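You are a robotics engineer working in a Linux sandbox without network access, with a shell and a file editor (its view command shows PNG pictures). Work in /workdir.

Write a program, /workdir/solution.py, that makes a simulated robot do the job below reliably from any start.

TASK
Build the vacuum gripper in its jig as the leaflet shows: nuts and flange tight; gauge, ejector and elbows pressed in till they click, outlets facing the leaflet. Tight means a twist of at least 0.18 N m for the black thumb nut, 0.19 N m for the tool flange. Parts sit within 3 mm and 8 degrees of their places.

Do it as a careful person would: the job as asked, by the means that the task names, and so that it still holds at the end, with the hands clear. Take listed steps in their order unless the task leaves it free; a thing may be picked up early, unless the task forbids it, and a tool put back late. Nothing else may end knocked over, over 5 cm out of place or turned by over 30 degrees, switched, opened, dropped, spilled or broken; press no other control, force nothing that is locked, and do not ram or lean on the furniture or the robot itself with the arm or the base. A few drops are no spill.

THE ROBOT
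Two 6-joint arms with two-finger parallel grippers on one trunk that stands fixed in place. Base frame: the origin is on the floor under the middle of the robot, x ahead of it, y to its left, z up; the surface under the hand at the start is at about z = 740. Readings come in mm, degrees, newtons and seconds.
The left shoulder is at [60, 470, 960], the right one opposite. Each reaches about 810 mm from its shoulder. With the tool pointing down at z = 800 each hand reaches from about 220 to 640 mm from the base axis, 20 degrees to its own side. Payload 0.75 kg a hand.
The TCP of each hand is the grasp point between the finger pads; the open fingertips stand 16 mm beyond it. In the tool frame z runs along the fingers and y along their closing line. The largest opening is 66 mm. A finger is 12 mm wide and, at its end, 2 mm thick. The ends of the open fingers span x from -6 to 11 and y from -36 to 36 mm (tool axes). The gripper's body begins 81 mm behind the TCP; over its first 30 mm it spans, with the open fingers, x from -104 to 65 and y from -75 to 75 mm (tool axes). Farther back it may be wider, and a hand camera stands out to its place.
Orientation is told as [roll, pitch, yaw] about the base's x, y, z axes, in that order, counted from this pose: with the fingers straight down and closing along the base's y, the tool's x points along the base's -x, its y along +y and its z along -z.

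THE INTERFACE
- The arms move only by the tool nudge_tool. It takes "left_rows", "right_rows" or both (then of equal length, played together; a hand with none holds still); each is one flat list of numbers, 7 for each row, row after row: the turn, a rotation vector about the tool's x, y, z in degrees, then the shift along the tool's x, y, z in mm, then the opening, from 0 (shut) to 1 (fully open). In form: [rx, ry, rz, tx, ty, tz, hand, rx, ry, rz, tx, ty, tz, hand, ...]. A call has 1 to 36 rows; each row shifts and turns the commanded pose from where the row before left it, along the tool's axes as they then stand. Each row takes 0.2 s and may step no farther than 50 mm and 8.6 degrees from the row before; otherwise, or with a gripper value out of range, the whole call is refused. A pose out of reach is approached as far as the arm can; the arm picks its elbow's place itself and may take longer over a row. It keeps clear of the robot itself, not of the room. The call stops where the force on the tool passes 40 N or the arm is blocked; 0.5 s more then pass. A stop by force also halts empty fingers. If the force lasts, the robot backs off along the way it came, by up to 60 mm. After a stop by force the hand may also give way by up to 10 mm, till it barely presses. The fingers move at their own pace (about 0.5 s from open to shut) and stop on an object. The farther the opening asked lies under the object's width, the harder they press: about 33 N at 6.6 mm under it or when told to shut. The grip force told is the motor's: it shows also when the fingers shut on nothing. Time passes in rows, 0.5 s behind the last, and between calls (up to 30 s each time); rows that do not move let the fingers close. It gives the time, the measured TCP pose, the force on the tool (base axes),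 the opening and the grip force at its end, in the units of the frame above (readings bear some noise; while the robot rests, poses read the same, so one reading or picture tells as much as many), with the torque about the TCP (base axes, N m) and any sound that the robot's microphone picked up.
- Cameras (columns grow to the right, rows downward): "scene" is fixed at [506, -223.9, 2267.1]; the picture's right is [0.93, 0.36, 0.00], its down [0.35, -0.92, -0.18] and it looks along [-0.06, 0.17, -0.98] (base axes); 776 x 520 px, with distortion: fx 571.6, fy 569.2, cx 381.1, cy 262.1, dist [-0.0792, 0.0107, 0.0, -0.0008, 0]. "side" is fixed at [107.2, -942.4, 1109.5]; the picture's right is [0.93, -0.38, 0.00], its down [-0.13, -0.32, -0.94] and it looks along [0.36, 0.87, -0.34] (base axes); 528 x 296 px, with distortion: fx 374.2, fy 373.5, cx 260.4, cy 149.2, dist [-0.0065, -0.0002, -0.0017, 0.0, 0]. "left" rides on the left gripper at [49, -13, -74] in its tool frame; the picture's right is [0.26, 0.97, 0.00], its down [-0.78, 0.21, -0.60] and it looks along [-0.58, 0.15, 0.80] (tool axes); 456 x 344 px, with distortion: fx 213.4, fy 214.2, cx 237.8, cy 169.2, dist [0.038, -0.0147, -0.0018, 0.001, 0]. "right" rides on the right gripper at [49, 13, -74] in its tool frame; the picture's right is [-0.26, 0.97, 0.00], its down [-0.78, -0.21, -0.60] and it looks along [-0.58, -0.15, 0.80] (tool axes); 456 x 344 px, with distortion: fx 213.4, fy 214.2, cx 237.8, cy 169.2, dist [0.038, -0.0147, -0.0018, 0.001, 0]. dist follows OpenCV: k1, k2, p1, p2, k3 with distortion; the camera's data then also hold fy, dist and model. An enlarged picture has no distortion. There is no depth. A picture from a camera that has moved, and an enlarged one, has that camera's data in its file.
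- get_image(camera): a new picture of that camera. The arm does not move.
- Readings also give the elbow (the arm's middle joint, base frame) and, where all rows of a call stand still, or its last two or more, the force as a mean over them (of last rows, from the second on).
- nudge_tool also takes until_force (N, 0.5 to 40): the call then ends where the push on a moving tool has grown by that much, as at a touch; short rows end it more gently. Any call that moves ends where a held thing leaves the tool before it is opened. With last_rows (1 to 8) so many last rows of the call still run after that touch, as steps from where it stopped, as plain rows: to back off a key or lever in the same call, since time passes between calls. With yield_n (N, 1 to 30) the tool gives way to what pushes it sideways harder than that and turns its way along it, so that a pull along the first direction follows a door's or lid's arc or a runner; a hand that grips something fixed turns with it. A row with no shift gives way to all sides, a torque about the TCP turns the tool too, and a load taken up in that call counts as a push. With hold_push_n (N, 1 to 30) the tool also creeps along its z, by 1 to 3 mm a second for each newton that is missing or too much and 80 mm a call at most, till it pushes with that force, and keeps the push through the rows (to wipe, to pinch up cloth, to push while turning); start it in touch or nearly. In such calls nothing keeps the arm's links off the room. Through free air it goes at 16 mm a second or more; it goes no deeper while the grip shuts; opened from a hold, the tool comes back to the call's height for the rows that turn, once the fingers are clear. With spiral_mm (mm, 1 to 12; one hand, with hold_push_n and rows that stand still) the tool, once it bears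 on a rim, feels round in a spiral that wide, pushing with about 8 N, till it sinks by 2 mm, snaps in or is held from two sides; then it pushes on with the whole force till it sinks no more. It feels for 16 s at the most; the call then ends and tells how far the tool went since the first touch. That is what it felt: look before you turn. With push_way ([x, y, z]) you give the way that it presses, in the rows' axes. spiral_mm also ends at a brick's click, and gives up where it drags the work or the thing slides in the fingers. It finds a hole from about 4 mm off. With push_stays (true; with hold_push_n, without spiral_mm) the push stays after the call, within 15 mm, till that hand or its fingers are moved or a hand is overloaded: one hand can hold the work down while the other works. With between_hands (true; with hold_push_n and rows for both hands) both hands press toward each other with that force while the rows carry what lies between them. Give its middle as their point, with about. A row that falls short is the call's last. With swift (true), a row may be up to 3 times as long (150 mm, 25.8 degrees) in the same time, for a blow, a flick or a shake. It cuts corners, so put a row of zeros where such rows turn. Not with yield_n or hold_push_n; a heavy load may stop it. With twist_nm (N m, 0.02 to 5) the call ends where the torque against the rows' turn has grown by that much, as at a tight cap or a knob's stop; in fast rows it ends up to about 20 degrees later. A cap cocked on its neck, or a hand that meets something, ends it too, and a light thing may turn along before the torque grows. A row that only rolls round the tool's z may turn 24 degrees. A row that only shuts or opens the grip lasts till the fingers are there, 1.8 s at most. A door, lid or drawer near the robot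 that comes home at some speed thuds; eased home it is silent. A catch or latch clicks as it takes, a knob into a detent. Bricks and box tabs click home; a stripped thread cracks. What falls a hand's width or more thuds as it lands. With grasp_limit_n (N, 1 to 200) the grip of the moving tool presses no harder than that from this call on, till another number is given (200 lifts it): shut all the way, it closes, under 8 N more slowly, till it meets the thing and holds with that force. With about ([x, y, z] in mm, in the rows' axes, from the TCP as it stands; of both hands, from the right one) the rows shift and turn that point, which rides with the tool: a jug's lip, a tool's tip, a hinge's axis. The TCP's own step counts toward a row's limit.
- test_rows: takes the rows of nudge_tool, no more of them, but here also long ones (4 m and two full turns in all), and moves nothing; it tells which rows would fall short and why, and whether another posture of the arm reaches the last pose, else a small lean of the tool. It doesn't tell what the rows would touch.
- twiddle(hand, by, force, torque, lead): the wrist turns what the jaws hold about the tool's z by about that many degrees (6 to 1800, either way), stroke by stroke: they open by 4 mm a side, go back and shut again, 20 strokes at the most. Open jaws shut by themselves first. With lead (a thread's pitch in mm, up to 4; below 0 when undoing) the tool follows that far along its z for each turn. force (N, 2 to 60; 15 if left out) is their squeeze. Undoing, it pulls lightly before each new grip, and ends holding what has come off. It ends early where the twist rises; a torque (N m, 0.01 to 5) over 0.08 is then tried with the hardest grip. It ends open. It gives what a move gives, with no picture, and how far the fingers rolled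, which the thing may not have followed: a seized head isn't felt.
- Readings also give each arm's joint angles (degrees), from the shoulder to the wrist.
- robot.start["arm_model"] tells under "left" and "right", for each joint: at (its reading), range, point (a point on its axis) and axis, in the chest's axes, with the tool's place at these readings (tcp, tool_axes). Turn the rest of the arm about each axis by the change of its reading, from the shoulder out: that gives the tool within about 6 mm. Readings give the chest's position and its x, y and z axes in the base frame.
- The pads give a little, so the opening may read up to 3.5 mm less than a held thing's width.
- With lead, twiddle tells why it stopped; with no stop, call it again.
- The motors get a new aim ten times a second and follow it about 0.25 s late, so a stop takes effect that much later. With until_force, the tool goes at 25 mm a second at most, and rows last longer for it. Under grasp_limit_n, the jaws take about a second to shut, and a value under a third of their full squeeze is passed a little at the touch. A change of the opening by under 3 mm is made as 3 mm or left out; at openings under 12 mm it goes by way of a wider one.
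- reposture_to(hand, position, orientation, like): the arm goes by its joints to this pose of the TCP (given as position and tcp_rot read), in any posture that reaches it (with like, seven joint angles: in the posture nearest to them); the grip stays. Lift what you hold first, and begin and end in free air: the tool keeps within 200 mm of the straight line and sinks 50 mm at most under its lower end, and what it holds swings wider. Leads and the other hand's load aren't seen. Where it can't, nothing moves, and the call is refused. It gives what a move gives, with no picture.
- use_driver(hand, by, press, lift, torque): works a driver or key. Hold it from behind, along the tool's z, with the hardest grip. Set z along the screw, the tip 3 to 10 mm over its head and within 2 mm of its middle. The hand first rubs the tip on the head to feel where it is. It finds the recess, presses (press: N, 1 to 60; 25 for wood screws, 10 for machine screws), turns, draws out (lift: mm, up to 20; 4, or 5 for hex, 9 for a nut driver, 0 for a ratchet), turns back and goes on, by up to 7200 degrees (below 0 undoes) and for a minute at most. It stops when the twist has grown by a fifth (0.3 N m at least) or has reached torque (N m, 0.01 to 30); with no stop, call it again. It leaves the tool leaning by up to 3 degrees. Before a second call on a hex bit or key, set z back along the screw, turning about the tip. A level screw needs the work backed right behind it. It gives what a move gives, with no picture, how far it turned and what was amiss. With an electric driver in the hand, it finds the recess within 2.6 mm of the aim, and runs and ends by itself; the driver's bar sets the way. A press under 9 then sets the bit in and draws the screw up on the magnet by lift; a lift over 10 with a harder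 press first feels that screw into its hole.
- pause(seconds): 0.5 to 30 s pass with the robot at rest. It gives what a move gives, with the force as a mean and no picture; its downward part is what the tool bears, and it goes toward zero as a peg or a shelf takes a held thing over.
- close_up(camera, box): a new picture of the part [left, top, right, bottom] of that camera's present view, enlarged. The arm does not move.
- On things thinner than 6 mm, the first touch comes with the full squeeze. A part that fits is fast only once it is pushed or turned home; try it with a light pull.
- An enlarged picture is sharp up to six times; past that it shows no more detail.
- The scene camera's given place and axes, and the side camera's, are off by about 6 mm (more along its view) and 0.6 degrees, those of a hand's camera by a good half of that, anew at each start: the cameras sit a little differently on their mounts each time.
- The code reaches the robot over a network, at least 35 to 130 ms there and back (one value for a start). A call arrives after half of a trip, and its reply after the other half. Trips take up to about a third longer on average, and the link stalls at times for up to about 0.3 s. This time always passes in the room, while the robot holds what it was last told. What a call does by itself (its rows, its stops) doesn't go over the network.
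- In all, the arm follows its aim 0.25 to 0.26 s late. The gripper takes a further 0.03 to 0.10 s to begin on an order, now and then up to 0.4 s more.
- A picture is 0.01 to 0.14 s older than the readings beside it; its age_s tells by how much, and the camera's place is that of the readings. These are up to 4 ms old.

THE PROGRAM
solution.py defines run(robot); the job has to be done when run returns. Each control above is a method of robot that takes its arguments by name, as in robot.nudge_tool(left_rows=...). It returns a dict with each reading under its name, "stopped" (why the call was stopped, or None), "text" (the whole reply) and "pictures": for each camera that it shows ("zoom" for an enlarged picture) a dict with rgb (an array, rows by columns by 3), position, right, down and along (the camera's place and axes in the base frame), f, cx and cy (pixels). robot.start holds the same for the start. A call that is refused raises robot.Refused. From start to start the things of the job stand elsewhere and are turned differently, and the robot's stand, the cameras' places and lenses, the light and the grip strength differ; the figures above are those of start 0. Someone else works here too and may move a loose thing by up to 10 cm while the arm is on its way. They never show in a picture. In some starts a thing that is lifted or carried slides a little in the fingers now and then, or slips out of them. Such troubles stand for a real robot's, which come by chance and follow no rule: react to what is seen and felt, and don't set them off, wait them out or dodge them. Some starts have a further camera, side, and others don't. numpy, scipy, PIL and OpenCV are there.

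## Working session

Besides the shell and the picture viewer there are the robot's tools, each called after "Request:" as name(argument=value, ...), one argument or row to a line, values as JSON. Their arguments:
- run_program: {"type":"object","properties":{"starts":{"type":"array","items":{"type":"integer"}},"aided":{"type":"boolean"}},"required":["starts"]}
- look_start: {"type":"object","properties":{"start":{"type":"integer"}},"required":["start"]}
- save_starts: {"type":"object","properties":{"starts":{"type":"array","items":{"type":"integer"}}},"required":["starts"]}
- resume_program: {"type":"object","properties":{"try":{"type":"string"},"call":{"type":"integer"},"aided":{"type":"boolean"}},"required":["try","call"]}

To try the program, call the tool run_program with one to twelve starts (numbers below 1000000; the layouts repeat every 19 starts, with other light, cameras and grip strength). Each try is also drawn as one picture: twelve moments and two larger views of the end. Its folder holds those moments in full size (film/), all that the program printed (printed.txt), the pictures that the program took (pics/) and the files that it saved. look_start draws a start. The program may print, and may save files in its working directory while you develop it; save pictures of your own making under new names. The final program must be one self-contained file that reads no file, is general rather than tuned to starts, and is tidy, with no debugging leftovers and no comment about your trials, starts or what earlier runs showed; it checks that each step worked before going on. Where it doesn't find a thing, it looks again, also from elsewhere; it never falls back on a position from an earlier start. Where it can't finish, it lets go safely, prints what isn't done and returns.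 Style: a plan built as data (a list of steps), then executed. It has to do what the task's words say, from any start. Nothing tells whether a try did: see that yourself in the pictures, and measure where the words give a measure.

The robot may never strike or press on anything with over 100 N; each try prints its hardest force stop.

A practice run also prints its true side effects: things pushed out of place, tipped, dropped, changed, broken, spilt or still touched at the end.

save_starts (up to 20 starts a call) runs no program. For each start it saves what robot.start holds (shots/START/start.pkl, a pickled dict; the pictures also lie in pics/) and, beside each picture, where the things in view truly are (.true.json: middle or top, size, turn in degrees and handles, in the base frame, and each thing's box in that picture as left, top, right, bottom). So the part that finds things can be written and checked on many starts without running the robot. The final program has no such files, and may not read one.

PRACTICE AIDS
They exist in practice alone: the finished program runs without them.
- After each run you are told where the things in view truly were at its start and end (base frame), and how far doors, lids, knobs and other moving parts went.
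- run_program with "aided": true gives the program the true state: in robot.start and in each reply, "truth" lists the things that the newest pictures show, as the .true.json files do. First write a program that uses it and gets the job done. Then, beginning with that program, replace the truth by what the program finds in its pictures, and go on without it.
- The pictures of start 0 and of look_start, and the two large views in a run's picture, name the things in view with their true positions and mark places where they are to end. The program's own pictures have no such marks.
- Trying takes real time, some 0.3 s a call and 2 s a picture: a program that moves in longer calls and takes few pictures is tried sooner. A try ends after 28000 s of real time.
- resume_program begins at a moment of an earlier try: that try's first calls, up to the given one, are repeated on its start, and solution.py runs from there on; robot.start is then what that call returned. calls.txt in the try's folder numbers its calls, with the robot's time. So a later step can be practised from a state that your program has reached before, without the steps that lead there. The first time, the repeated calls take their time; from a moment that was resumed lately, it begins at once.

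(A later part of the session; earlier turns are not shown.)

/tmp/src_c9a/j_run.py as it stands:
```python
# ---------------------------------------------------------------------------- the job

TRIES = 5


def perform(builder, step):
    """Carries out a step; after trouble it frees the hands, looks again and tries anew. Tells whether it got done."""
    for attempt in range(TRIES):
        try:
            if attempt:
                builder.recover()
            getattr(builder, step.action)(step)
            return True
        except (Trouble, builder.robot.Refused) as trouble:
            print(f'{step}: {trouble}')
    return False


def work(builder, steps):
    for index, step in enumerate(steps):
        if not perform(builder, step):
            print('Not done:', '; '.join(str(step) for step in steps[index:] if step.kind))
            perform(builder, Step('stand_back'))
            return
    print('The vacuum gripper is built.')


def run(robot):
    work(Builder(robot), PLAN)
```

```bash
cd /workdir; cat src/i_builder.py src/j_run.py
```

```text
# ---------------------------------------------------------------------------- handling the parts

PROBES = 24
SPOTS = np.array(list(itertools.product(np.arange(-4, 4.1, 0.4), repeat=2)))


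def likeliest_spot(catches, closing):
    """How far a hole most likely is from where it was seen, after a part has caught at these offsets from there.

    The hole is hardly where the part caught, but near to where it caught lower than elsewhere. The part finds
    the hole from farther off across the fingers' closing line, about which it can swing, than along that line.
    """
    odds = (1 + norm(SPOTS) ** 2 / 16) ** -3
    for catch in catches:
        off = carry(turn('z', -heading(closing)), np.c_[SPOTS - catch[:2], np.zeros(len(SPOTS))])
        odds *= 1 - 0.75 * np.exp(-norm(off / (1.1, 2.2, 1)) ** 2)
        if catch[2] < max(other[2] for other in catches) - 0.6:
            odds *= 0.1 + np.exp(-(norm(off) / 2.4) ** 4)
    return SPOTS[odds.argmax()]


class Builder(Router):
    """Carries out the steps of the plan."""

    def __init__(self, robot):
        super().__init__(robot)
        self.attempt = self.awaited = None

    def opening_for(self, hands, grasp, part):
        """The widest opening for a grasp that keeps the fingers clear of everything else."""
        gaps = {spare: clearance(*Arm.balls(hands, grasp.opening(spare)), self.besides(part), 8.0) for spare in (14, 10, 7)}
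        return grasp.opening(max(gaps, key=lambda spare: min(gaps[spare], spare / 2)))

    def reach_for(self, part, hop, search):
        """Brings the open hand over a part and measures that."""
        arm, grasp, part.T = hop.arm, hop.grasp, hop.start
        goal = part.T @ grasp.hand
        self.use(arm)
        self.attempt = arm, goal
        opening = self.opening_for(approach(goal, 45), grasp, part)
        arm.travel(arm.joints_for(goal @ shift(z=-HOVER)), self.things, opening)
        self.measure(arm, part, search)

    def take(self, part, arm, grasp):
        """Shuts the fingers on a part that has just been measured."""
        goal = part.T @ grasp.hand
        depth = carry(part.T, part.shape.corners)[:, 2].max() - carry(goal, TIP)[2]
        over = shift(z=np.clip(depth + 4, 8, 22)) @ goal
        arm.move(arm.straight(over))
        arm.settle(over, across=1.0, along=3)
        arm.lower(goal, TIP, 3.0)
        arm.settle(goal, across=1.3, along=2.0, angle=2.0, tries=3)
        if norm(arm.miss(goal, TIP)[:3]) > 5:
            raise Trouble(f'the fingers did not get round the {part.kind}')
        arm.grip(0)
        held = inverse(arm.hand) @ part.T
        arm.load = part.at(shift(y=-(held @ grasp.hand)[1, 3]) @ held)
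        self.things.remove(part)

    def let_go(self, arm, grasp, T):
        """Opens the fingers and backs off from the held part, which is left at T."""
        part, arm.load = arm.load.at(T), None
        self.things.append(part)
        arm.relax()
        arm.grip(self.opening_for(approach(arm.hand, 15), grasp, part))
        arm.move(arm.straight(arm.hand @ shift(z=-HOVER)))
        return part

    def bring(self, arm, grasp, goal, height):
        """Carries the held part to that height over its goal and measures it again in the fingers."""
        self.attempt = arm, goal @ inverse(arm.load.T)
        arm.travel(arm.joints_for(shift(z=height + 14) @ goal @ inverse(arm.load.T)), self.things)
        self.inspect(arm, grasp)
        over = shift(z=height) @ goal @ inverse(arm.load.T)
        arm.move(arm.straight(over))
        arm.settle(over, arm.load.T[:3, 3], across=1.2, along=3)

    def set_down(self, arm, grasp, place):
        arm.lower(shift(z=-5) @ place @ inverse(arm.load.T), arm.load.T[:3, 3], 2.0, 5.0)
        self.let_go(arm, grasp, place)

    def insert(self, arm, grasp, place):
        """Lowers the held part till it sits loosely in its place. Where it catches, it eases off and tries round about.

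        A nut that slides past the start of its thread is upside down and goes back to the bench.
        """
        kind, seat = arm.load.kind, SEATS[arm.load.kind]
        self.awaited = arm.load.at(shift(z=-seat.fall) @ place)
        left = min(seat.entry - seat.loose - seat.fall, (arm.hand @ arm.load.T - place)[2, 3])
        beyond, seen, catches = 0.0 if seat.fall else 5.0, self.locate(arm, place), []
        for each in self.arms:
            each.clicked = False
        for _ in range(PROBES):
            spot = likeliest_spot(catches, arm.hand[:, 1])
            hand, point = shift(*spot) @ seen @ inverse(arm.load.T), arm.load.T[:3, 3]
            arm.settle(shift(z=left + 4) @ hand, point, across=0.7, along=2.5)
            height = arm.lower(shift(z=-beyond) @ hand, point, 1.5 if seat.entry < 20 else 2.5) - beyond
            if kind == 'nut' and height < -3.5:
                self.awaited, arm.load.T = None, arm.load.T @ FLIPS[kind]
                return self.put_away(arm)
            if height < 3:
                self.awaited = self.let_go(arm, grasp, self.awaited.T)
                self.confirm(arm, self.awaited)
                self.awaited = None
                return
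            catch = (arm.hand @ arm.load.T - seen)[:3, 3]
            catch[:2] = (catch[:2] + spot) / 2
            catches = [other for other in catches if abs(other[2] - catch[2]) < 5] + [catch]
            left = max(other[2] for other in catches)
            arm.relax()
            arm.move(arm.straight(shift(z=5) @ arm.hand, 6))
            self.inspect(arm, grasp)
        arm.move(arm.straight(shift(z=seat.entry - left) @ arm.hand, 6))
        raise Trouble(f'the {kind} does not go in')

    def transfer(self, part, hop):
        """Takes a part one hop further, unless it lies the other way round than was thought.

        One that has already entered its place is only led further in.
        """
        arm, seat = hop.arm, SEATS[part.kind]
        self.reach_for(part, hop, 16)
        if part.T[:3, 2] @ hop.start[:3, 2] < 0:
            return
        self.take(part, arm, hop.grasp)
        inserting = hop.last or on_the_bar(hop.end)
        if not (inserting and coincide(part.kind, hop.end, hop.start, seat.entry)):
            arm.move(arm.straight(shift(z=40) @ arm.hand))
            self.inspect(arm, hop.grasp)
            self.bring(arm, hop.grasp, hop.end, seat.entry - seat.loose - seat.fall + 9 if inserting else 10)
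        (self.insert if inserting else self.set_down)(arm, hop.grasp, hop.end)

    def pull(self, bar, hop):
        """Slides the bar along the bench by one end."""
        arm = hop.arm
        self.reach_for(bar, hop, 16)
        self.take(bar, arm, hop.grasp)
        way = hop.end @ inverse(hop.start)
        arm.move(arm.straight(shift(z=4) @ arm.hand))
        arm.move(arm.straight(way @ arm.hand))
        self.set_down(arm, hop.grasp, way @ bar.T)

    def move_aside(self, part):
        """Takes a part to a free place from which it gets to its own; tells whether that could be done."""
        step = [step for step in PLACINGS if step.kind == part.kind][-1]
        hops = self.route([part], step, aside=True)[2]
        if hops:
            self.transfer(part, hops[0])
        return bool(hops)

    def put_away(self, arm):
        """Sets the held part down on a free place of the bench, by touch."""
        step = [step for step in PLACINGS if step.kind == arm.load.kind][-1]
        held = Grasp(inverse(arm.load.T), arm.width + 1.4)
        arm.move(arm.straight(shift(z=30) @ arm.hand))
        place = cheapest_place(self.relays(arm.load.at(arm.hand @ arm.load.T), step, self.things, [held]), self.arms.index(arm))
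        if place is None:
            place = shift(z=-arm.hand[2, 3]) @ arm.hand @ arm.load.T
        else:
            arm.travel(arm.joints_for(shift(z=30) @ place @ held.hand), self.things)
        self.set_down(arm, held, place)

    def free_hands(self):
        for arm in self.arms:
            if arm.opening == 0:
                arm.relax()
                if arm.load and arm.width > 3:
                    self.put_away(arm)
                else:
                    arm.load = None
                    arm.grip(min(arm.width + 12, OPEN))

    def look_for(self, part):
        """Looks from close by whether a part has got into the work after all; if so, it is kept as it is seen."""
        self.things = self.besides(part)
        hop = self.hold_for(part)
        self.use(hop.arm)
        hop.arm.travel(hop.arm.joints_for(hop.start @ hop.grasp.hand @ shift(z=-HOVER)), self.things, OPEN)
        seen = self.examine(hop.arm, part, np.arange(0, SEATS[part.kind].entry, 6))
        if seen is not None:
            self.things.append(part.at(seen))

    def recover(self):
        """Frees the hands and finds out anew where things are."""
        attempt, awaited, self.attempt, self.awaited = self.attempt, self.awaited, None, None
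        if attempt:
            attempt[0].mishaps.append(attempt[1])
        self.free_hands()
        if awaited:
            self.look_for(awaited)
        self.survey()

    # ------------------------------------------------------------------------ the actions of the plan

    def look_round(self, _):
        self.survey()
        for arm in self.arms:
            self.calibrate(arm)

    def stand_back(self, _):
        self.free_hands()
        self.use(None)

    def make_room(self, _):
        """Moves away the parts that lie on the jig or would be hard to take once the work stands in it."""
        for part in self.loose():
            step = [step for step in PLACINGS if step.kind == part.kind][-1]
            gap = gap_between(part, [self.jig], 90.0)
            if part.kind in ('plunger', 'bar') or gap >= 90:
                continue
            if gap < 2 or self.route([part], step, self.bench_at(step, part))[0] > self.route([part], step, aside=True)[0] + 0.5:
                self.move_aside(part)

    def place(self, step):
        home, moved = shift(z=SEATS[step.kind].loose) @ self.goal(step), []
        for _ in range(10):
            parts = self.loose(step.kind)
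            for part in parts:
                if coincide(step.kind, home, part.T):
                    part.T, self.placed[step] = home, part
                    return
            parts = parts or self.search(step.kind)
            cost, part, hops = self.route(parts, step)
            sliding, pulls = self.slide(part, step) if step.kind == 'bar' and cost > HOP_COST else (np.inf, [])
            if sliding < cost:
                self.pull(part, pulls[0])
            elif not hops:
                wanted = parts + (self.lanes() if step.kind == 'bar' else [])
                neighbours = [other for other in self.loose() if other not in parts + moved and gap_between(other, wanted, 60.0) < 60]
                neighbours.sort(key=lambda other: gap_between(other, wanted, 60.0))
                if not any(self.move_aside(other) for other in neighbours if other.kind != 'bar'):
                    raise Trouble(f'no hand can take the {step.kind} to its place')
                moved.append(self.things[-1])
            else:
                self.transfer(part, hops[0])
        raise Trouble(f'the {step.kind} was handed on too often')

    def press(self, step):
        key = Step('place', step.kind, step.y)
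        part, goal = self.placed[key], self.goal(step)
        hop = self.hold_for(part)
        arm, grasp = hop.arm, hop.grasp
        self.reach_for(part, hop, 5)
        self.take(part, arm, grasp)
        try:
            self.inspect(arm, grasp)
            held, point = arm.hand @ arm.load.T, arm.load.T[:3, 3]
            facing = pose((hop.start if is_round(part) else goal)[:3, :3], held[:3, 3])
            arm.settle(facing @ inverse(arm.load.T), point, across=1.5, along=3, angle=1.5, tries=3)
            arm.press(point)
        finally:
            self.placed[key] = self.let_go(arm, grasp, goal)
        if not any(each.clicked for each in self.arms):
            raise Trouble(f'the {step.kind} did not click')
        self.confirm(arm, self.placed[key])

    def stroke(self, arm, grasp, part, most_strain):
        """The yaws, from first to last, of the longest clockwise stroke that an arm can give a part in a grasp."""
        yaws = np.arange(-360, 361, 5.0)
        hands = shift(*part.T[:3, 3]) @ turn('z', yaws) @ grasp.hand
        postures = arm.joints_for(shift(z=8) @ hands)
        good = np.maximum(strain(postures), strain(arm.joints_for(shift(z=-10) @ hands))) < most_strain
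        things = [thing for thing in self.things if norm(thing.T[:2, 3] - part.T[:2, 3]) > 10 and thing.kind != 'bar']
        for k in np.flatnonzero(good):
            good[k] = arm.room(hands[k:k + 1], grasp.opening(12), things, limit=5.0) > 2
        best, first = (0, 0), 0
        for k in range(len(yaws)):
            if not good[k]:
                first = k + 1
            elif k and abs(postures[k] - postures[k - 1]).max() > 25:
                first = k
            best = max(best, (k - first, first))
        return yaws[best[1] + best[0]], yaws[best[1]]

    def way_to_turn(self, part):
        """The best arm and grasp for turning a part, a posture to look at it from and the yaws of the stroke."""
        options = []
        for arm, grasp, most_strain in itertools.product(self.arms, GRASPS[part.kind], (0.45, 1.0)):
            lean = 180 - tilt(grasp.hand)
            first, last = self.stroke(arm, grasp, part, most_strain) if lean < 46 else (0, 0)
            for yaw in sorted(np.arange(last, first, 10), key=lambda yaw: abs(yaw - (first + last) / 2)):
                hover = arm.joints_for(shift(*part.T[:3, 3]) @ turn('z', yaw) @ grasp.hand @ shift(z=-HOVER))
                if strain(hover) < 2 and first - last >= 30:
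                    merit = min(first - last, 200) - 2 * lean + 40 * (lean < 1) - 250 * most_strain
                    options.append((merit, arm, grasp, hover, (first, last)))
                    break
        if not options:
            raise Trouble(f'no hand can turn the {part.kind}')
        return max(options, key=lambda option: option[0])[1:]

    def tighten(self, step):
        """Screws a part tight. Where its plunger has climbed the walls of the nest meanwhile, that is turned back in."""
        part, goal = self.placed[Step('place', step.kind, step.y)], self.goal(step)
        arm, grasp, hover, yaws = self.way_to_turn(part)
        self.use(arm)
        arm.travel(hover, self.things, grasp.opening(12))
        first = seat = self.locate(arm, goal)
        for _ in range(5):
            screwing = Screwing(arm, grasp, seat, part.T[2, 3] - goal[2, 3], PITCH[step.kind])
            climbed = seat[2, 3] > first[2, 3] + 3
            try:
                (screwing.turn_back if climbed else screwing.run)(*yaws)
            finally:
                part.T = shift(z=screwing.rise) @ goal
            arm.travel(hover, self.things)
            seat = self.locate(arm, goal)
            if not climbed and seat[2, 3] <= first[2, 3] + 3:
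                part.T = goal
                if min(screwing.rise, self.confirm(arm, part)) > 2.5:
                    raise Trouble(f'the {step.kind} is not home')
                return
        raise Trouble('the work has risen out of the jig')


class Screwing:
    """Turns a part, which stands rise over its seat, home and tight, stroke by stroke."""

    def __init__(self, arm, grasp, seat, rise, pitch):
        self.arm, self.grasp, self.seat, self.pitch = arm, grasp, seat, pitch
        self.centre = carry(inverse(grasp.hand), [0, 0, carry(grasp.hand, TIP)[2]])
        self.upright = grasp.hand[2, 2] < -0.999
        self.pace = 7.5 if self.upright else 5.0
        self.yaw, self.to_go = 0.0, 360 * rise / pitch
        self.free_twists, self.firm_steps = [0.12], 0

    @property
    def rise(self):
        return max(self.to_go, 0) * self.pitch / 360

    def hand_at(self, yaw, lift=0.0):
        return shift(*self.seat[:3, 3] + (self.rise + lift) * UP) @ turn('z', yaw) @ self.grasp.hand

    def read_yaw(self, near):
        self.yaw = near + wrap(heading((self.arm.hand @ inverse(self.grasp.hand))[:, 0]) - near)

    def twist(self):
        axis = self.arm.hand[:3, 2]
        return axis @ self.arm.moment / axis[2]

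    def gain(self):
        """How far the twist is over that of free running, which is mostly the wrist's own friction."""
        return self.twist() - max(np.median(self.free_twists), 0.11)

    def swing(self, end, pace, rows=None, push=None, **options):
        """Turns the hand about the part's axis; tells whether it was stopped.

        An upright hand turns by its last joint alone. A leaning one bears down on the part, so as not to lift it.
        """
        arm, start, holding = self.arm, self.yaw, self.arm.opening == 0
        yaws = np.linspace(start, end, int(abs(end - start) / pace) + 2)[1:]
        if self.upright and push is None:
            stopped = arm.follow([arm.q + [0, 0, 0, 0, 0, start - yaw] for yaw in yaws][:rows], **options)
        else:
            lift = -arm.miss(self.hand_at(start), self.centre)[2] if holding else 5.0
            path = arm.eased(arm.joints_for(np.array([self.hand_at(yaw, lift) for yaw in yaws])))[:rows]
            stopped = arm.bear_along(path, push or 4.0, **options) if holding else arm.follow(path)
        self.read_yaw((start + end) / 2)
        self.to_go -= (start - self.yaw) * holding
        return stopped

    def check_grip(self):
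        if abs(self.arm.width + 1.4 - self.grasp.width) > 4.5:
            raise Trouble('the fingers do not hold what they are to turn')

    def take_hold(self, yaw):
        self.swing(yaw, self.pace)
        self.arm.excess = np.zeros(6)
        self.arm.lower(self.hand_at(yaw, 0.5), self.centre, 3.0)
        self.arm.settle(self.hand_at(yaw), self.centre, across=1.0, along=1.7, angle=2.0, tries=10)
        self.arm.grip(0)
        self.check_grip()
        self.read_yaw(yaw)

    def turn_on(self, last):
        """Turns the held part on to the last yaw, slowly where it is about to seat; tells whether it got tight."""
        for _ in range(10):
            if self.yaw < last + 6:
                break
            pace = self.pace if self.to_go > 80 else 2.5
            angle = min(self.yaw - last, self.to_go - 60 if self.to_go > 80 else np.inf)
            stopped = self.swing(self.yaw - angle, pace, rows=ROWS_AT_ONCE, twist_nm=0.12)
            self.check_grip()
            if not stopped and self.gain() < 0.1:
                self.free_twists.append(self.twist())
            elif self.draw_tight(last - 24 * self.upright):
                return True
        return False

    def draw_tight(self, last):
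        """Turns on by small steps; tells whether the twist got well over what is asked, or kept somewhat over it."""
        for _ in range(min(int((self.yaw - last) / 3), 8)):
            self.swing(self.yaw - 3, self.pace)
            self.firm_steps += self.gain() > 0.22
            if self.gain() > 0.29 or self.firm_steps > 12:
                return True
        return False

    def come_near(self, yaw):
        self.read_yaw(yaw)
        self.arm.move(self.arm.straight(self.hand_at(self.yaw, 12)))
        self.arm.settle(self.hand_at(self.yaw, 9), self.centre, across=1.5, along=3)

    def release(self, rise=0.0):
        if not self.upright or rise:
            self.arm.relax()
        self.arm.grip(self.grasp.opening(12))
        if rise:
            self.arm.move(self.arm.straight(self.arm.hand @ shift(z=-rise)))

    def run(self, first, last):
        self.come_near((first + last) / 2)
        for _ in range(int((self.to_go + 900) / (first - last)) + 2):
            self.take_hold(first)
            if self.turn_on(last):
                return self.release(30)
            self.release()
        raise Trouble('it does not get tight')

    def turn_back(self, first, last):
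        """Turns the part back a little under a firm push."""
        self.come_near((first + last) / 2)
        self.take_hold((first + last) / 2 - 15)
        self.swing(self.yaw + 30, 2.5, ROWS_AT_ONCE, push=12.0)
        self.release(30)
# ---------------------------------------------------------------------------- the job

TRIES = 8


def perform(builder, step):
    """Carries out a step; after trouble it frees the hands, looks again and tries anew. Tells whether it got done."""
    for attempt in range(TRIES):
        try:
            if attempt:
                builder.recover()
            getattr(builder, step.action)(step)
            return True
        except (Trouble, builder.robot.Refused, ValueError, LookupError, cv2.error) as trouble:
            print(f'{step}: {trouble}')
    return False


def work(builder, steps):
    for index, step in enumerate(steps):
        if not perform(builder, step):
            print('Not done:', '; '.join(str(step) for step in steps[index:] if step.kind))
            perform(builder, Step('stand_back'))
            return
    print('The vacuum gripper is built.')


def run(robot):
    work(Builder(robot), PLAN)
```

Request:
resume_program(
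  try="040_start140",
  call=939,
)

```text
start 140: the program ran to its end; ended at 2546 s after 666 calls; force stops 0; side effects: none; picture: runs/041_start140/film.png
truly, at the start (base frame, mm): suction plunger middle [550.0, 300.0, 788.0], turned 47.0 degrees; blue spring middle [536.0, 568.0, 756.0], turned -165.0 degrees; suction plunger middle [461.0, 492.0, 788.0], turned 77.0 degrees; blue spring middle [265.0, 203.0, 756.0], turned -1.0 degrees; suction plunger middle [311.0, 404.0, 788.0], turned -102.0 degrees; blue spring middle [399.0, 320.0, 756.0], turned 12.0 degrees; suction plunger middle [460.0, 412.0, 788.0], turned 79.0 degrees; blue spring middle [641.0, 405.0, 756.0], turned 176.0 degrees; vacuum bar middle [578.0, 46.0, 750.0], turned -92.0 degrees; black thumb nut middle [326.0, 91.0, 747.0], turned -21.0 degrees; black thumb nut middle [246.0, -53.0, 747.0], turned 55.0 degrees; black thumb nut middle [316.0, -421.0, 747.0], turned 53.0 degrees; black thumb nut middle [658.0, -232.0, 747.0], turned 92.0 degrees; tool flange middle [411.0, -436.0, 766.0], turned -84.0 degrees; vacuum gauge middle [252.0, -321.0, 763.0], turned 42.0 degrees; vacuum ejector middle [634.0, -344.0, 750.0], turned -139.0 degrees
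truly, at the end (base frame, mm): suction plunger middle [344.0, 92.0, 769.0], turned 92.0 degrees; blue spring middle [351.0, 1.0, 771.0], turned -81.0 degrees; suction plunger middle [346.0, 1.0, 769.0], turned -76.0 degrees; blue spring middle [348.0, 91.0, 771.0], turned -91.0 degrees; suction plunger middle [352.0, -87.0, 767.0], turned 169.0 degrees; blue spring middle [355.0, -87.0, 767.0], turned 97.0 degrees; suction plunger middle [345.0, 184.0, 767.0], turned 106.0 degrees; blue spring middle [349.0, 184.0, 767.0], turned -79.0 degrees; vacuum bar middle [325.0, 46.0, 762.0], turned -89.0 degrees; black thumb nut middle [311.0, -92.0, 758.0], turned 175.0 degrees; black thumb nut middle [310.0, 0.0, 758.0], turned 102.0 degrees; black thumb nut middle [307.0, 91.0, 758.0], turned -168.0 degrees; black thumb nut middle [282.0, 93.0, 747.0], turned 166.0 degrees; tool flange middle [411.0, -436.0, 766.0], turned -84.0 degrees; vacuum gauge middle [252.0, -321.0, 763.0], turned 42.0 degrees; vacuum ejector middle [634.0, -344.0, 750.0], turned -139.0 degrees
place the nut at +45 mm: the nut is not where it was
place the nut at -135 mm: the work does not stand in the jig
tighten the nut at -135 mm: the work does not stand in the jig
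tighten the nut at -135 mm: the work does not stand in the jig
tighten the nut at -135 mm: the fingers do not hold what they are to turn
tighten the nut at -135 mm: the fingers do not hold what they are to turn
tighten the nut at -135 mm: the fingers do not hold what they are to turn
tighten the nut at -135 mm: the fingers do not hold what they are to turn
tighten the nut at -135 mm: the work does not stand in the jig
tighten the nut at -135 mm: the work does not stand in the jig
Not done: tighten the nut at -135 mm; place the nut at +135 mm; tighten the nut at +135 mm; place the flange at +0 mm; tighten the flange at +0 mm; place the gauge at +90 mm; press the gauge at +90 mm; place the ejector at -90 mm; press the ejector at -90 mm; place the elbow at +177 mm; press the elbow at +177 mm; place the elbow at -177 mm; press the elbow at -177 mm
```

```bash
cd /workdir; cat runs/041_start140/out.txt | head -80; cat dev/tg.py; cat dev/ts.py; cat dev/rig2.py
```

```text
    #0 locate work 0.81 n144 [ 1.2  0.2  7.5 -1.1  0.8  0.3]
    #1 locate work 0.81 n141 [ 1.8  2.2  6.9 -1.3  0.9  0.9]
    #2 locate work 0.70 n134 [ 2.7  1.   6.8 -0.9  0.2  0.9]
    [962 nudge_tool] stopped in row 14 (left hand): the torque grew by the amount asked; the commanded pose is now the measured one
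    screw left 12 155.0 togo -19 free 0.12 18s:0.05 0.63
    #3 locate work 0.81 n141 [ 0.4  2.4  7.5 -1.2  0.9  0.4]
    #4 locate work 0.81 n141 [ 0.4  2.4  7.5 -1.2  0.9  0.4]
    #5 examine nut 0.85 n247 [ 0.2  0.7  2.2 -0.4  0.9 -0. ]
STEP 13 place the nut at +45 mm  call 970 t 1460 real 1019 cpu 5
  hop c970 nut right g6 lean 33/33 from [ 332. -425.    0.] to [433.  93.  97.] yaw -149
    #6 measure nut 0.00 n0 [ 0. -0. -0. -0.  0.  0.]
    #7 measure nut 0.00 n0 [ 0. -0. -0. -0.  0.  0.]
!!! place the nut at +45 mm: the nut is not where it was ['transfer', 'reach_for', 'measure'] call 975
  survey c993 jig(433,48) hol(460,-297) lea(784,93) gau(267,-323) fla(426,-438) eje(650,-346/89) nut(674,-234) nut(340,-354) elb(294,-135/89) elb(363,-215/90) nut(381,49/89)
  hop c993 nut right g5 lean 33/33 from [ 675. -234.    0.] to [433.  93.  97.] yaw 60
    #8 measure nut 0.77 n239 [-1.2  2.1  1.8  0.1 -0.   0. ]
    lower c1005 n6 take left -1.0 [-1.3  0.9  1.   0.5  0.4  0.2] F[ 0.  -0.4  1.7] M[ 0.03 -0.11  0.03] w41.5
    #9 inspect nut 0.92 n201 [ 0.9  0.9 -0.1  1.   0.4  0. ]
    held [ 1.6  0.2  1.4  1.2 -0.5  0.2] w26.4
    #10 inspect nut 0.92 n201 [ 0.1  0.2 -0.1  0.2  0.   0.1]
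    held [ 1.9  0.3  1.2  1.4 -0.8  0.3] w26.4
    #11 locate work 0.79 n100 [ 2.4  4.5  4.8 -1.   0.4  0.7]
    lower c1029 n13 insert left 1.4 [-2.  -1.6 -1.4 -0.6  0.3 -0.1] F[4.2 5.4 5.6] M[-0.03 -0.15 -0.1 ] w26.4
    lower c1051 n20 set_down left 8.3 [-0.3 -1.2 -8.3 -0.2  0.1  0.2] F[-3.  -8.1  7.3] M[ 0.05 -0.01 -0.1 ] w26.4
  hop c1054 nut right g6 lean 33/33 from [ 340. -354.    0.] to [433.  93.  97.] yaw -149
    #12 measure nut 0.80 n218 [ 0.5  1.9  1.4 -0.   0.  -0. ]
    lower c1066 n4 take left -0.5 [0.5 0.1 0.5 0.2 0.1 0. ] F[-4.7 -1.9  2.2] M[-0.01  0.   -0.05] w42.2
    #13 inspect nut 0.85 n226 [ 0.4  0.5  0.  -0.1  0.1 -0.2]
    held [ 0.   0.1  1.2 -0.5 -0.1 -0.4] w26.7
    #14 inspect nut 0.84 n226 [ 0.1  0.1 -0.2  0.  -0.2 -0.2]
    held [-0.1  0.1  1.  -0.5  0.  -0.6] w26.4
    #15 locate work 0.93 n130 [ 2.9  4.9  2.8 -1.5 -0.1 -0.2]
    lower c1091 n13 insert left 9.2 [-0.2  0.4 -9.2  0.1  0.   0.2] F[-2.2 -6.9  5.9] M[-0.15  0.02  0.05] w26.4
    #16 inspect nut 0.85 n226 [ 0.  -0.   0.1 -0.  -0.1 -0.2]
    held [-0.1  0.1  1.  -0.4  0.1 -0.8] w26.4
    lower c1110 n12 insert left 9.5 [-1.3  0.5 -9.5 -0.3 -0.1  0.3] F[-3.8 -8.   8.5] M[-0.14  0.02  0.03] w26.4
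    #17 inspect nut 0.86 n226 [ 0.  -0.   0.  -0.  -0.1 -0.2]
    held [-0.1  0.2  1.1 -0.4  0.2 -1. ] w26.4
    lower c1121 n7 insert left 9.8 [-1.9 -1.5 -9.8 -0.1  0.8 -0. ] F[3.3 9.6 7.5] M[-0.07  0.1  -0.12] w26.4
    #18 inspect nut 0.82 n225 [-0.   0.  -0.1 -0.1  0.  -0.3]
    held [-0.1  0.1  1.  -0.3  0.1 -1.3] w26.4
    lower c1140 n13 insert left 9.4 [-0.7  0.4 -9.4 -0.1  0.   0.1] F[-3.1 -8.1  8.1] M[ 0.08 -0.1  -0.08] w26.4
    #19 inspect nut 0.87 n225 [ 0.   0.  -0.   0.  -0.1 -0.3]
    held [-0.1  0.2  1.  -0.3  0.2 -1.5] w26.4
    lower c1161 n13 insert left 4.1 [-1.1 -0.9 -4.1  0.   0.1 -0.2] F[1.1 3.9 6.5] M[-0.16  0.21  0.01] w26.4
    #20 locate work 0.95 n124 [ 3.6  4.6  2.4 -1.5 -0.3 -0.1]
    #21 examine nut 0.84 n218 [-1.6 -2.3 -0.2  0.3  0.3 -0. ]
STEP 14 tighten the nut at +45 mm  call 1166 t 1695 real 1216 cpu 25
    #22 locate work 0.73 n122 [ 1.4  3.1  3.1 -0.4  0.2  0.2]
    [1242 nudge_tool] stopped in row 25 (left hand): the torque grew by the amount asked; the commanded pose is now the measured one
    screw left 0 305.0 togo -46 free 0.11 67:0.09 237:0.14 67:0.17 238:0.13 66:0.11 240:0.07 29:0.10 34:0.19 58s:-0.10 0.31 0.34 0.36 0.37 0.47
    #23 locate work 0.77 n102 [ 0.7  2.   2.  -0.6  0.4  0.3]
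    #24 locate work 0.75 n105 [ 0.3  2.3  1.2 -0.6  0.3  0.2]
    #25 examine nut 0.82 n216 [ 0.5  0.7  3.9 -0.7  1.9 -0. ]
STEP 15 place the nut at -135 mm  call 1254 t 1936 real 1454 cpu 28
  hop c1254 nut left g10 lean 34/56 from [389.  48.  14.] to [434. -87.  97.] yaw 165
    #26 measure nut 0.72 n228 [ 0.8 -0.2  1.1 -0.7  0.3  0.6]
    #27 measure nut 0.76 n237 [-1.7  0.1  1.7 -2.4 -1.1  0.4]
    lower c1267 n8 take left -1.8 [ 0.7 -1.1  1.8 -0.1 -0.5  0. ] F[0.  0.3 2.7] M[ 0.07  0.02 -0.02] w42.2
    #28 inspect nut 0.88 n207 [ 0.7 -0.2  0.1  0.1  0.   0.6]
    held [ 1.3  0.  -0.2  0.7 -0.  -0.1] w26.4
    #29 inspect nut 0.84 n208 [-0.1 -0.  -0.1 -0.1  0.5  0. ]
    held [ 1.4  0.1 -0.3  1.  -0.5 -0.1] w26.4
    #30 locate work 0.59 n22 [ 1.5  0.   0.9 -0.   0.9  0.2]
    lower c1294 n13 insert left 9.8 [ 0.3  1.  -9.8 -0.   0.1  0.4] F[-4.1  6.5  7.2] M[-0.03 -0.04 -0.01] w26.4
    #31 inspect nut 0.83 n207 [-0.2  0.   0.2 -0.   0.4 -0. ]
    held [ 1.6  0.1 -0.1  1.1 -0.9 -0.1] w26.4
    lower c1310 n11 insert left 10.3 [  0.5   1.2 -10.3   0.1   0.1   0.1] F[-4.1  7.4  8.1] M[-0.05 -0.04 -0.12] w26.4
    #32 inspect nut 0.84 n207 [ 0.  -0.  -0.  -0.   0.1 -0. ]
    held [ 1.6  0.1 -0.2  1.2 -1.  -0.2] w26.4
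    lower c1325 n11 insert left 10.1 [  0.7   1.8 -10.1   0.3   0.2   0.2] F[ 0.4 -7.   6.1] M[ 0.   -0.11  0.06] w26.4
    #33 inspect nut 0.82 n207 [ 0.  -0.  -0.   0.   0.1 -0. ]
    held [ 1.6  0.1 -0.2  1.2 -1.  -0.2] w26.4
    lower c1346 n13 insert left 5.4 [-0.8  0.  -5.4 -0.  -0.5  0.2] F[-2.   9.2  6.5] M[-0.04 -0.15 -0.15] w26.0
    #34 locate work 0.19 n84 [-0.7  0.3  1.4 -0.2  0.   0.5]
!!! place the nut at -135 mm: the work does not stand in the jig ['confirm', 'examine', 'locate'] call 1350
    #35 locate work 0.48 n270 [ 5.5  0.4  3.3  0.  -0.   0.9]
    #36 examine nut 0.87 n219 [-0.2 -1.1 -0.1 -0.4  2.1  0. ]
    #37 examine nut 0.89 n219 [-0.2 -1.1 -5.8 -0.5  2.2  0. ]
    #38 examine nut 0.83 n232 [ -0.3  -1.4 -10.9  -0.7   1.8   0. ]
# grips in tighten steps: absolute tip height, force
import sys,glob,pickle,re,numpy as np
np.set_printoptions(precision=1,suppress=True,linewidth=220)
for run in sys.argv[1:]:
  for d in sorted(glob.glob('/workdir/runs/%s*'%run)):
    try: tr=pickle.load(open(d+'/trace.pkl','rb'))
    except Exception: continue
    L=open(d+'/out.txt').read().splitlines()
    steps=[(l,int(re.search(r'call (\d+)',l).group(1))) for l in L if l.startswith('STEP') or l.startswith('END')]
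    for (l,a),(_,b) in zip(steps,steps[1:]):
        if 'tighten' not in l: continue
        g=[t for t in tr if a<=t[0]<=b and t[3].startswith('grip') and t[9]<(30 if 'nut' in l else 53)]
        if not g: continue
        z=[(t[6][:3,:3]@[2.8,0,16]+t[6][:3,3])[2] for t in g]
        lean=np.degrees(np.arccos(-g[0][6][2,2]))
        print(d[-12:],l[13:36],'lean%2.0f el%3.0f'%(lean,g[0][5][2]),'z0 %.1f'%z[0],'last',np.array(z[-6:]),'Fz',np.array([t[8][2] for t in g[-6:]]).round().astype(int))
import sys,glob,pickle,numpy as np
np.set_printoptions(precision=1,suppress=True,linewidth=220)
d=glob.glob('/workdir/runs/%s*'%sys.argv[1])[0];tr=pickle.load(open(d+'/trace.pkl','rb'));c0=None
for a in sys.argv[2:]:
    lo,hi=map(int,a.split('-'));print('--',a)
    for t in tr:
        if lo<=t[0]<=hi:
            T=t[6];c=T[:3,:3]@[2.8,0,13]+T[:3,3];c0=c if c0 is None else c0
            print(t[0],t[3][:5],c-c0,'yaw %.0f'%np.degrees(np.arctan2(T[1,1],T[0,1])),'q',t[5].round().astype(int),'F',t[8][:3].round().astype(int),'tw %.2f Mz %.2f'%(T[:3,2]@t[8][3:]/T[2,2],t[8][5]),'w',t[9])
import os
os.environ['OMP_NUM_THREADS']=os.environ['OPENBLAS_NUM_THREADS']='1'
"""dev harness: logs, overlays, checkpoints."""
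import dv, traceback, os, functools
from dv import *
LOG=open('out.txt','w');SHEET=[];RB=[None];VERB=set()
def log(*a): print(*a,file=LOG,flush=True)
class Proxy:
    def __init__(s,robot): s._r=robot;s.start=robot.start;s.Refused=robot.Refused;s.calls=0;s.t=0;s.tr=[];RB[0]=s
    def __getattr__(s,n):
        f=getattr(s._r,n)
        def g(**k):
            r=f(**k);s.calls+=1;s.t=r.get('t',s.t);s.last=r
            extra=[l for l in r['text'].splitlines() if not l.startswith(('t:','left_','right_','chest','left joints','right joints','stops so far'))] if n not in('get_image','close_up') else []
            if extra: log('    [%d %s]'%(s.calls,n),' | '.join(extra)[:200])
            return r
        return g
def pic(im,txt):
    os.makedirs('ov',exist_ok=True);cv2.imwrite('ov/%d.jpg'%len(SHEET),label(im,'%d %s'%(len(SHEET),txt))[...,::-1]);SHEET.append(0)
_track=dv.track;REC=[True];LAST=[]
def rtrack(views,thing,others,*a,**k):
    f=_track(views,thing,others,*a,**k)
    if REC[0]:
        t=thing.at(f.T);c=a[1][:3,3] if thing.kind=='work' else thing.middle;d=to_twist(shift(*-c)@f.T@inverse(thing.T)@shift(*c))
        log('    #%d %s %s %.2f n%d'%(len(SHEET),sys._getframe(1).f_code.co_name,thing.kind,f.share,f.count),d.round(1))
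        pic(show(views[0],[t],others),'%s %.2f'%(thing.kind,f.share))
        if 'views' in VERB or f.share<.55: pickle.dump((views[0].rgb,{k:v for k,v in views[0].__dict__.items() if k not in('rgb','tones')},(thing.kind,thing.T),[(o.kind,o.T) for o in others],a,k),open('ov/%d.pkl'%(len(SHEET)-1),'wb'))
    return f
dv.track=rtrack
def wrap_(cls,name,before=None,after=None,quiet=False):
    f=getattr(cls,name)
    @functools.wraps(f)
    def g(s,*a,**k):
        if before: before(s,*a,**k)
        old=REC[0];REC[0]=old and not quiet
        try: r=f(s,*a,**k)
        finally: REC[0]=old
        if after: after(s,r,*a,**k)
        return r
    setattr(cls,name,g)
wrap_(Cell,'search',after=lambda s,r,k:log('  search',k,r[0].middle,tilt(r[0].T)),quiet=True)
_st=dv.stitch
def rst(tiles):
    v=_st(tiles)
    if len(tiles)==1: pickle.dump((cv2.imencode('.jpg',v.rgb,[1,97])[1],v.eye),open('hscan%d.pkl'%RB[0].calls,'wb'))
    return v
dv.stitch=rst
def lean(h): return round(180-tilt(h))
def fm(a): return 'F%s M%s w%.1f'%(np.array(a.force),np.array(a.moment),a.width)
def surveyed(s,r): log('  survey c%d'%RB[0].calls,' '.join('%s(%d,%d%s)'%(t.kind[:3],*t.middle[:2],'/%d'%tilt(t.T) if tilt(t.T)>3 else '') for t in s.besides(*s.placed.values())))
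wrap_(Cell,'survey',after=surveyed,quiet=True)
_scan=dv.scan
def rscan(robot):
    v=_scan(robot);pickle.dump((cv2.imencode('.jpg',v.rgb,[1,97])[1],v.eye),open('scan%d.pkl'%RB[0].calls,'wb'));return v
dv.scan=rscan
wrap_(Cell,'calibrate',after=lambda s,r,a:log('  cal',a.side,len(a.sightings),a.errors.round(1)),quiet=True)
wrap_(Builder,'transfer',before=lambda s,p,h:log('  hop c%d %s %s g%d lean %d/%d from %s to %s yaw %d'%(RB[0].calls,p.kind,h.arm.side,GRASPS[p.kind].index(h.grasp),lean(h.start@h.grasp.hand),lean(h.end@h.grasp.hand),h.start[:3,3].round(),h.end[:3,3].round(),heading(h.end[:,0]))))
wrap_(Builder,'pull',before=lambda s,p,h:log('  pull',h.arm.side,lean(h.start@h.grasp.hand),h.start[:3,3].round(),h.end[:3,3].round()))
wrap_(Cell,'inspect',after=lambda s,r,a,g:log('    held',to_twist(g.hand@a.load.T).round(1),'w%.1f'%a.width))
def lowered(a,r,goal,pt,*x):
    if sys._getframe(2).f_code.co_name!='take_hold' or 'screw' in VERB: log('    lower c%d n%d %s left %.1f'%(RB[0].calls,RB[0].calls-a.c0,sys._getframe(2).f_code.co_name,r),a.miss(goal,pt).round(1),fm(a))
wrap_(Arm,'lower',before=lambda a,*x:setattr(a,'c0',RB[0].calls),after=lowered)
def sent(a,r,cmds,**k):
    RB[0].tr.append((RB[0].calls,a.side,sys._getframe(2).f_code.co_name,sys._getframe(3).f_code.co_name,np.array(cmds[-1])-cmds[0],a.q,a.hand,a.hand@a.load.T if a.load else None,np.r_[a.force,a.moment],a.width))
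wrap_(Arm,'send',after=sent)
wrap_(Arm,'press',before=lambda a,*x:setattr(a,'c0',RB[0].calls),after=lambda a,r,*x:log('    press c%d n%d'%(RB[0].calls,RB[0].calls-a.c0),a.clicked,'Fz',[round(t[8][2]) for t in RB[0].tr if t[0]>a.c0]))
def preswing(s,*a,**k): s.y0=s.yaw
def swung(s,r,end,pace,*a,**k):
    if k: s.__dict__.setdefault('lg',[]).append('%d%s:%.2f'%(s.y0-s.yaw,'s' if r else '',s.twist()))
    elif s.arm.opening==0: s.__dict__.setdefault('lg',[]).append('%.2f'%s.twist())
wrap_(Screwing,'swing',before=preswing,after=swung)
_srun=Screwing.run
def srun(s,first,last):
    try: return _srun(s,first,last)
    finally: log('    screw',s.arm.side,lean(s.grasp.hand),first-last,'togo %d free %.2f'%(s.to_go,np.median(s.free_twists)),' '.join(s.__dict__.get('lg',[])[-14:]))
Screwing.run=srun
def save(b,name):
    rb=b.robot;b.robot=None
    for a in b.arms: a.robot=None
    pickle.dump((b,rb.calls),open(name+'.pkl','wb'));b.robot=rb
    for a in b.arms: a.robot=rb
PRE={};_perform=dv.perform;STOP=[None];T0=time.time()
class Halt(Exception): pass
def rperform(b,step):
    i=PLAN.index(step);pickle.dump(RB[0].tr,open('trace.pkl','wb'));save(b,'ck%d'%i)
    if i==STOP[0]: raise Halt
    if i in PRE: PRE[i](b)
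    log('STEP %d %s  call %d t %.0f real %.0f cpu %.0f'%(i,step,RB[0].calls,RB[0].t,time.time()-T0,time.process_time()));return _perform(b,step)
dv.perform=rperform
def rprint(*a):
    e=sys.exc_info()[2];where=[f.name for f in traceback.extract_tb(e) if 'src' in f.filename][-3:] if e else ''
    print(*a);log('!!!',*a,where,'call',RB[0].calls)
dv.print=rprint
def main(robot,resume=None,stop=None,fix=None):
    robot=Proxy(robot);STOP[0]=stop
    try:
        if resume:
            b,robot.calls=pickle.load(open('/workdir/runs/%s/ck%d.pkl'%resume,'rb'));b.robot=robot
            for a in b.arms: a.robot=robot
            robot.start=pickle.load(open('/workdir/runs/%s/start.pkl'%resume[0],'rb'))
        else: b=Builder(robot)
        pickle.dump(robot.start,open('start.pkl','wb'))
        if fix: fix(b)
        work(b,PLAN[resume[1] if resume else 0:])
    except Halt: pass
    except Exception: log(traceback.format_exc());print('EXC')
    pickle.dump(robot.tr,open('trace.pkl','wb'));log('END call %d t %.0f real %.0f'%(robot.calls,robot.t,time.time()-T0))
DROPS={};CUR=[None];DONE=set()
def which(robot):
    import glob
    for f in glob.glob('/workdir/shots/*/start.pkl'):
        n=int(f.split('/')[-2])
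        if n in DROPS and np.allclose(pickle.load(open(f,'rb'))['pictures']['scene']['position'],robot.start['pictures']['scene']['position']): return n
_bring=Builder.bring
def dbring(s,arm,grasp,goal,height):
    if 'n' not in DROPS: DROPS['n']=which(RB[0])
    i=CUR[0]
    if i in DROPS.get(DROPS['n'],()) and i not in DONE:
        DONE.add(i);rows=np.random.default_rng(i+DROPS['n']).integers(1,7)
        def mv(path,opening=None):
            del arm.move;arm.follow(path[:rows]);log('  DROP',arm.load.kind,'from',(arm.hand@arm.load.T)[:3,3].round(),'call',RB[0].calls)
            arm.grip(min(arm.width+20,OPEN));arm.grip(0);raise Trouble('dropped')
        arm.move=mv
    return _bring(s,arm,grasp,goal,height)
Builder.bring=dbring
_rp=dv.perform
def dperform(b,step): CUR[0]=PLAN.index(step);return _rp(b,step)
dv.perform=dperform
```

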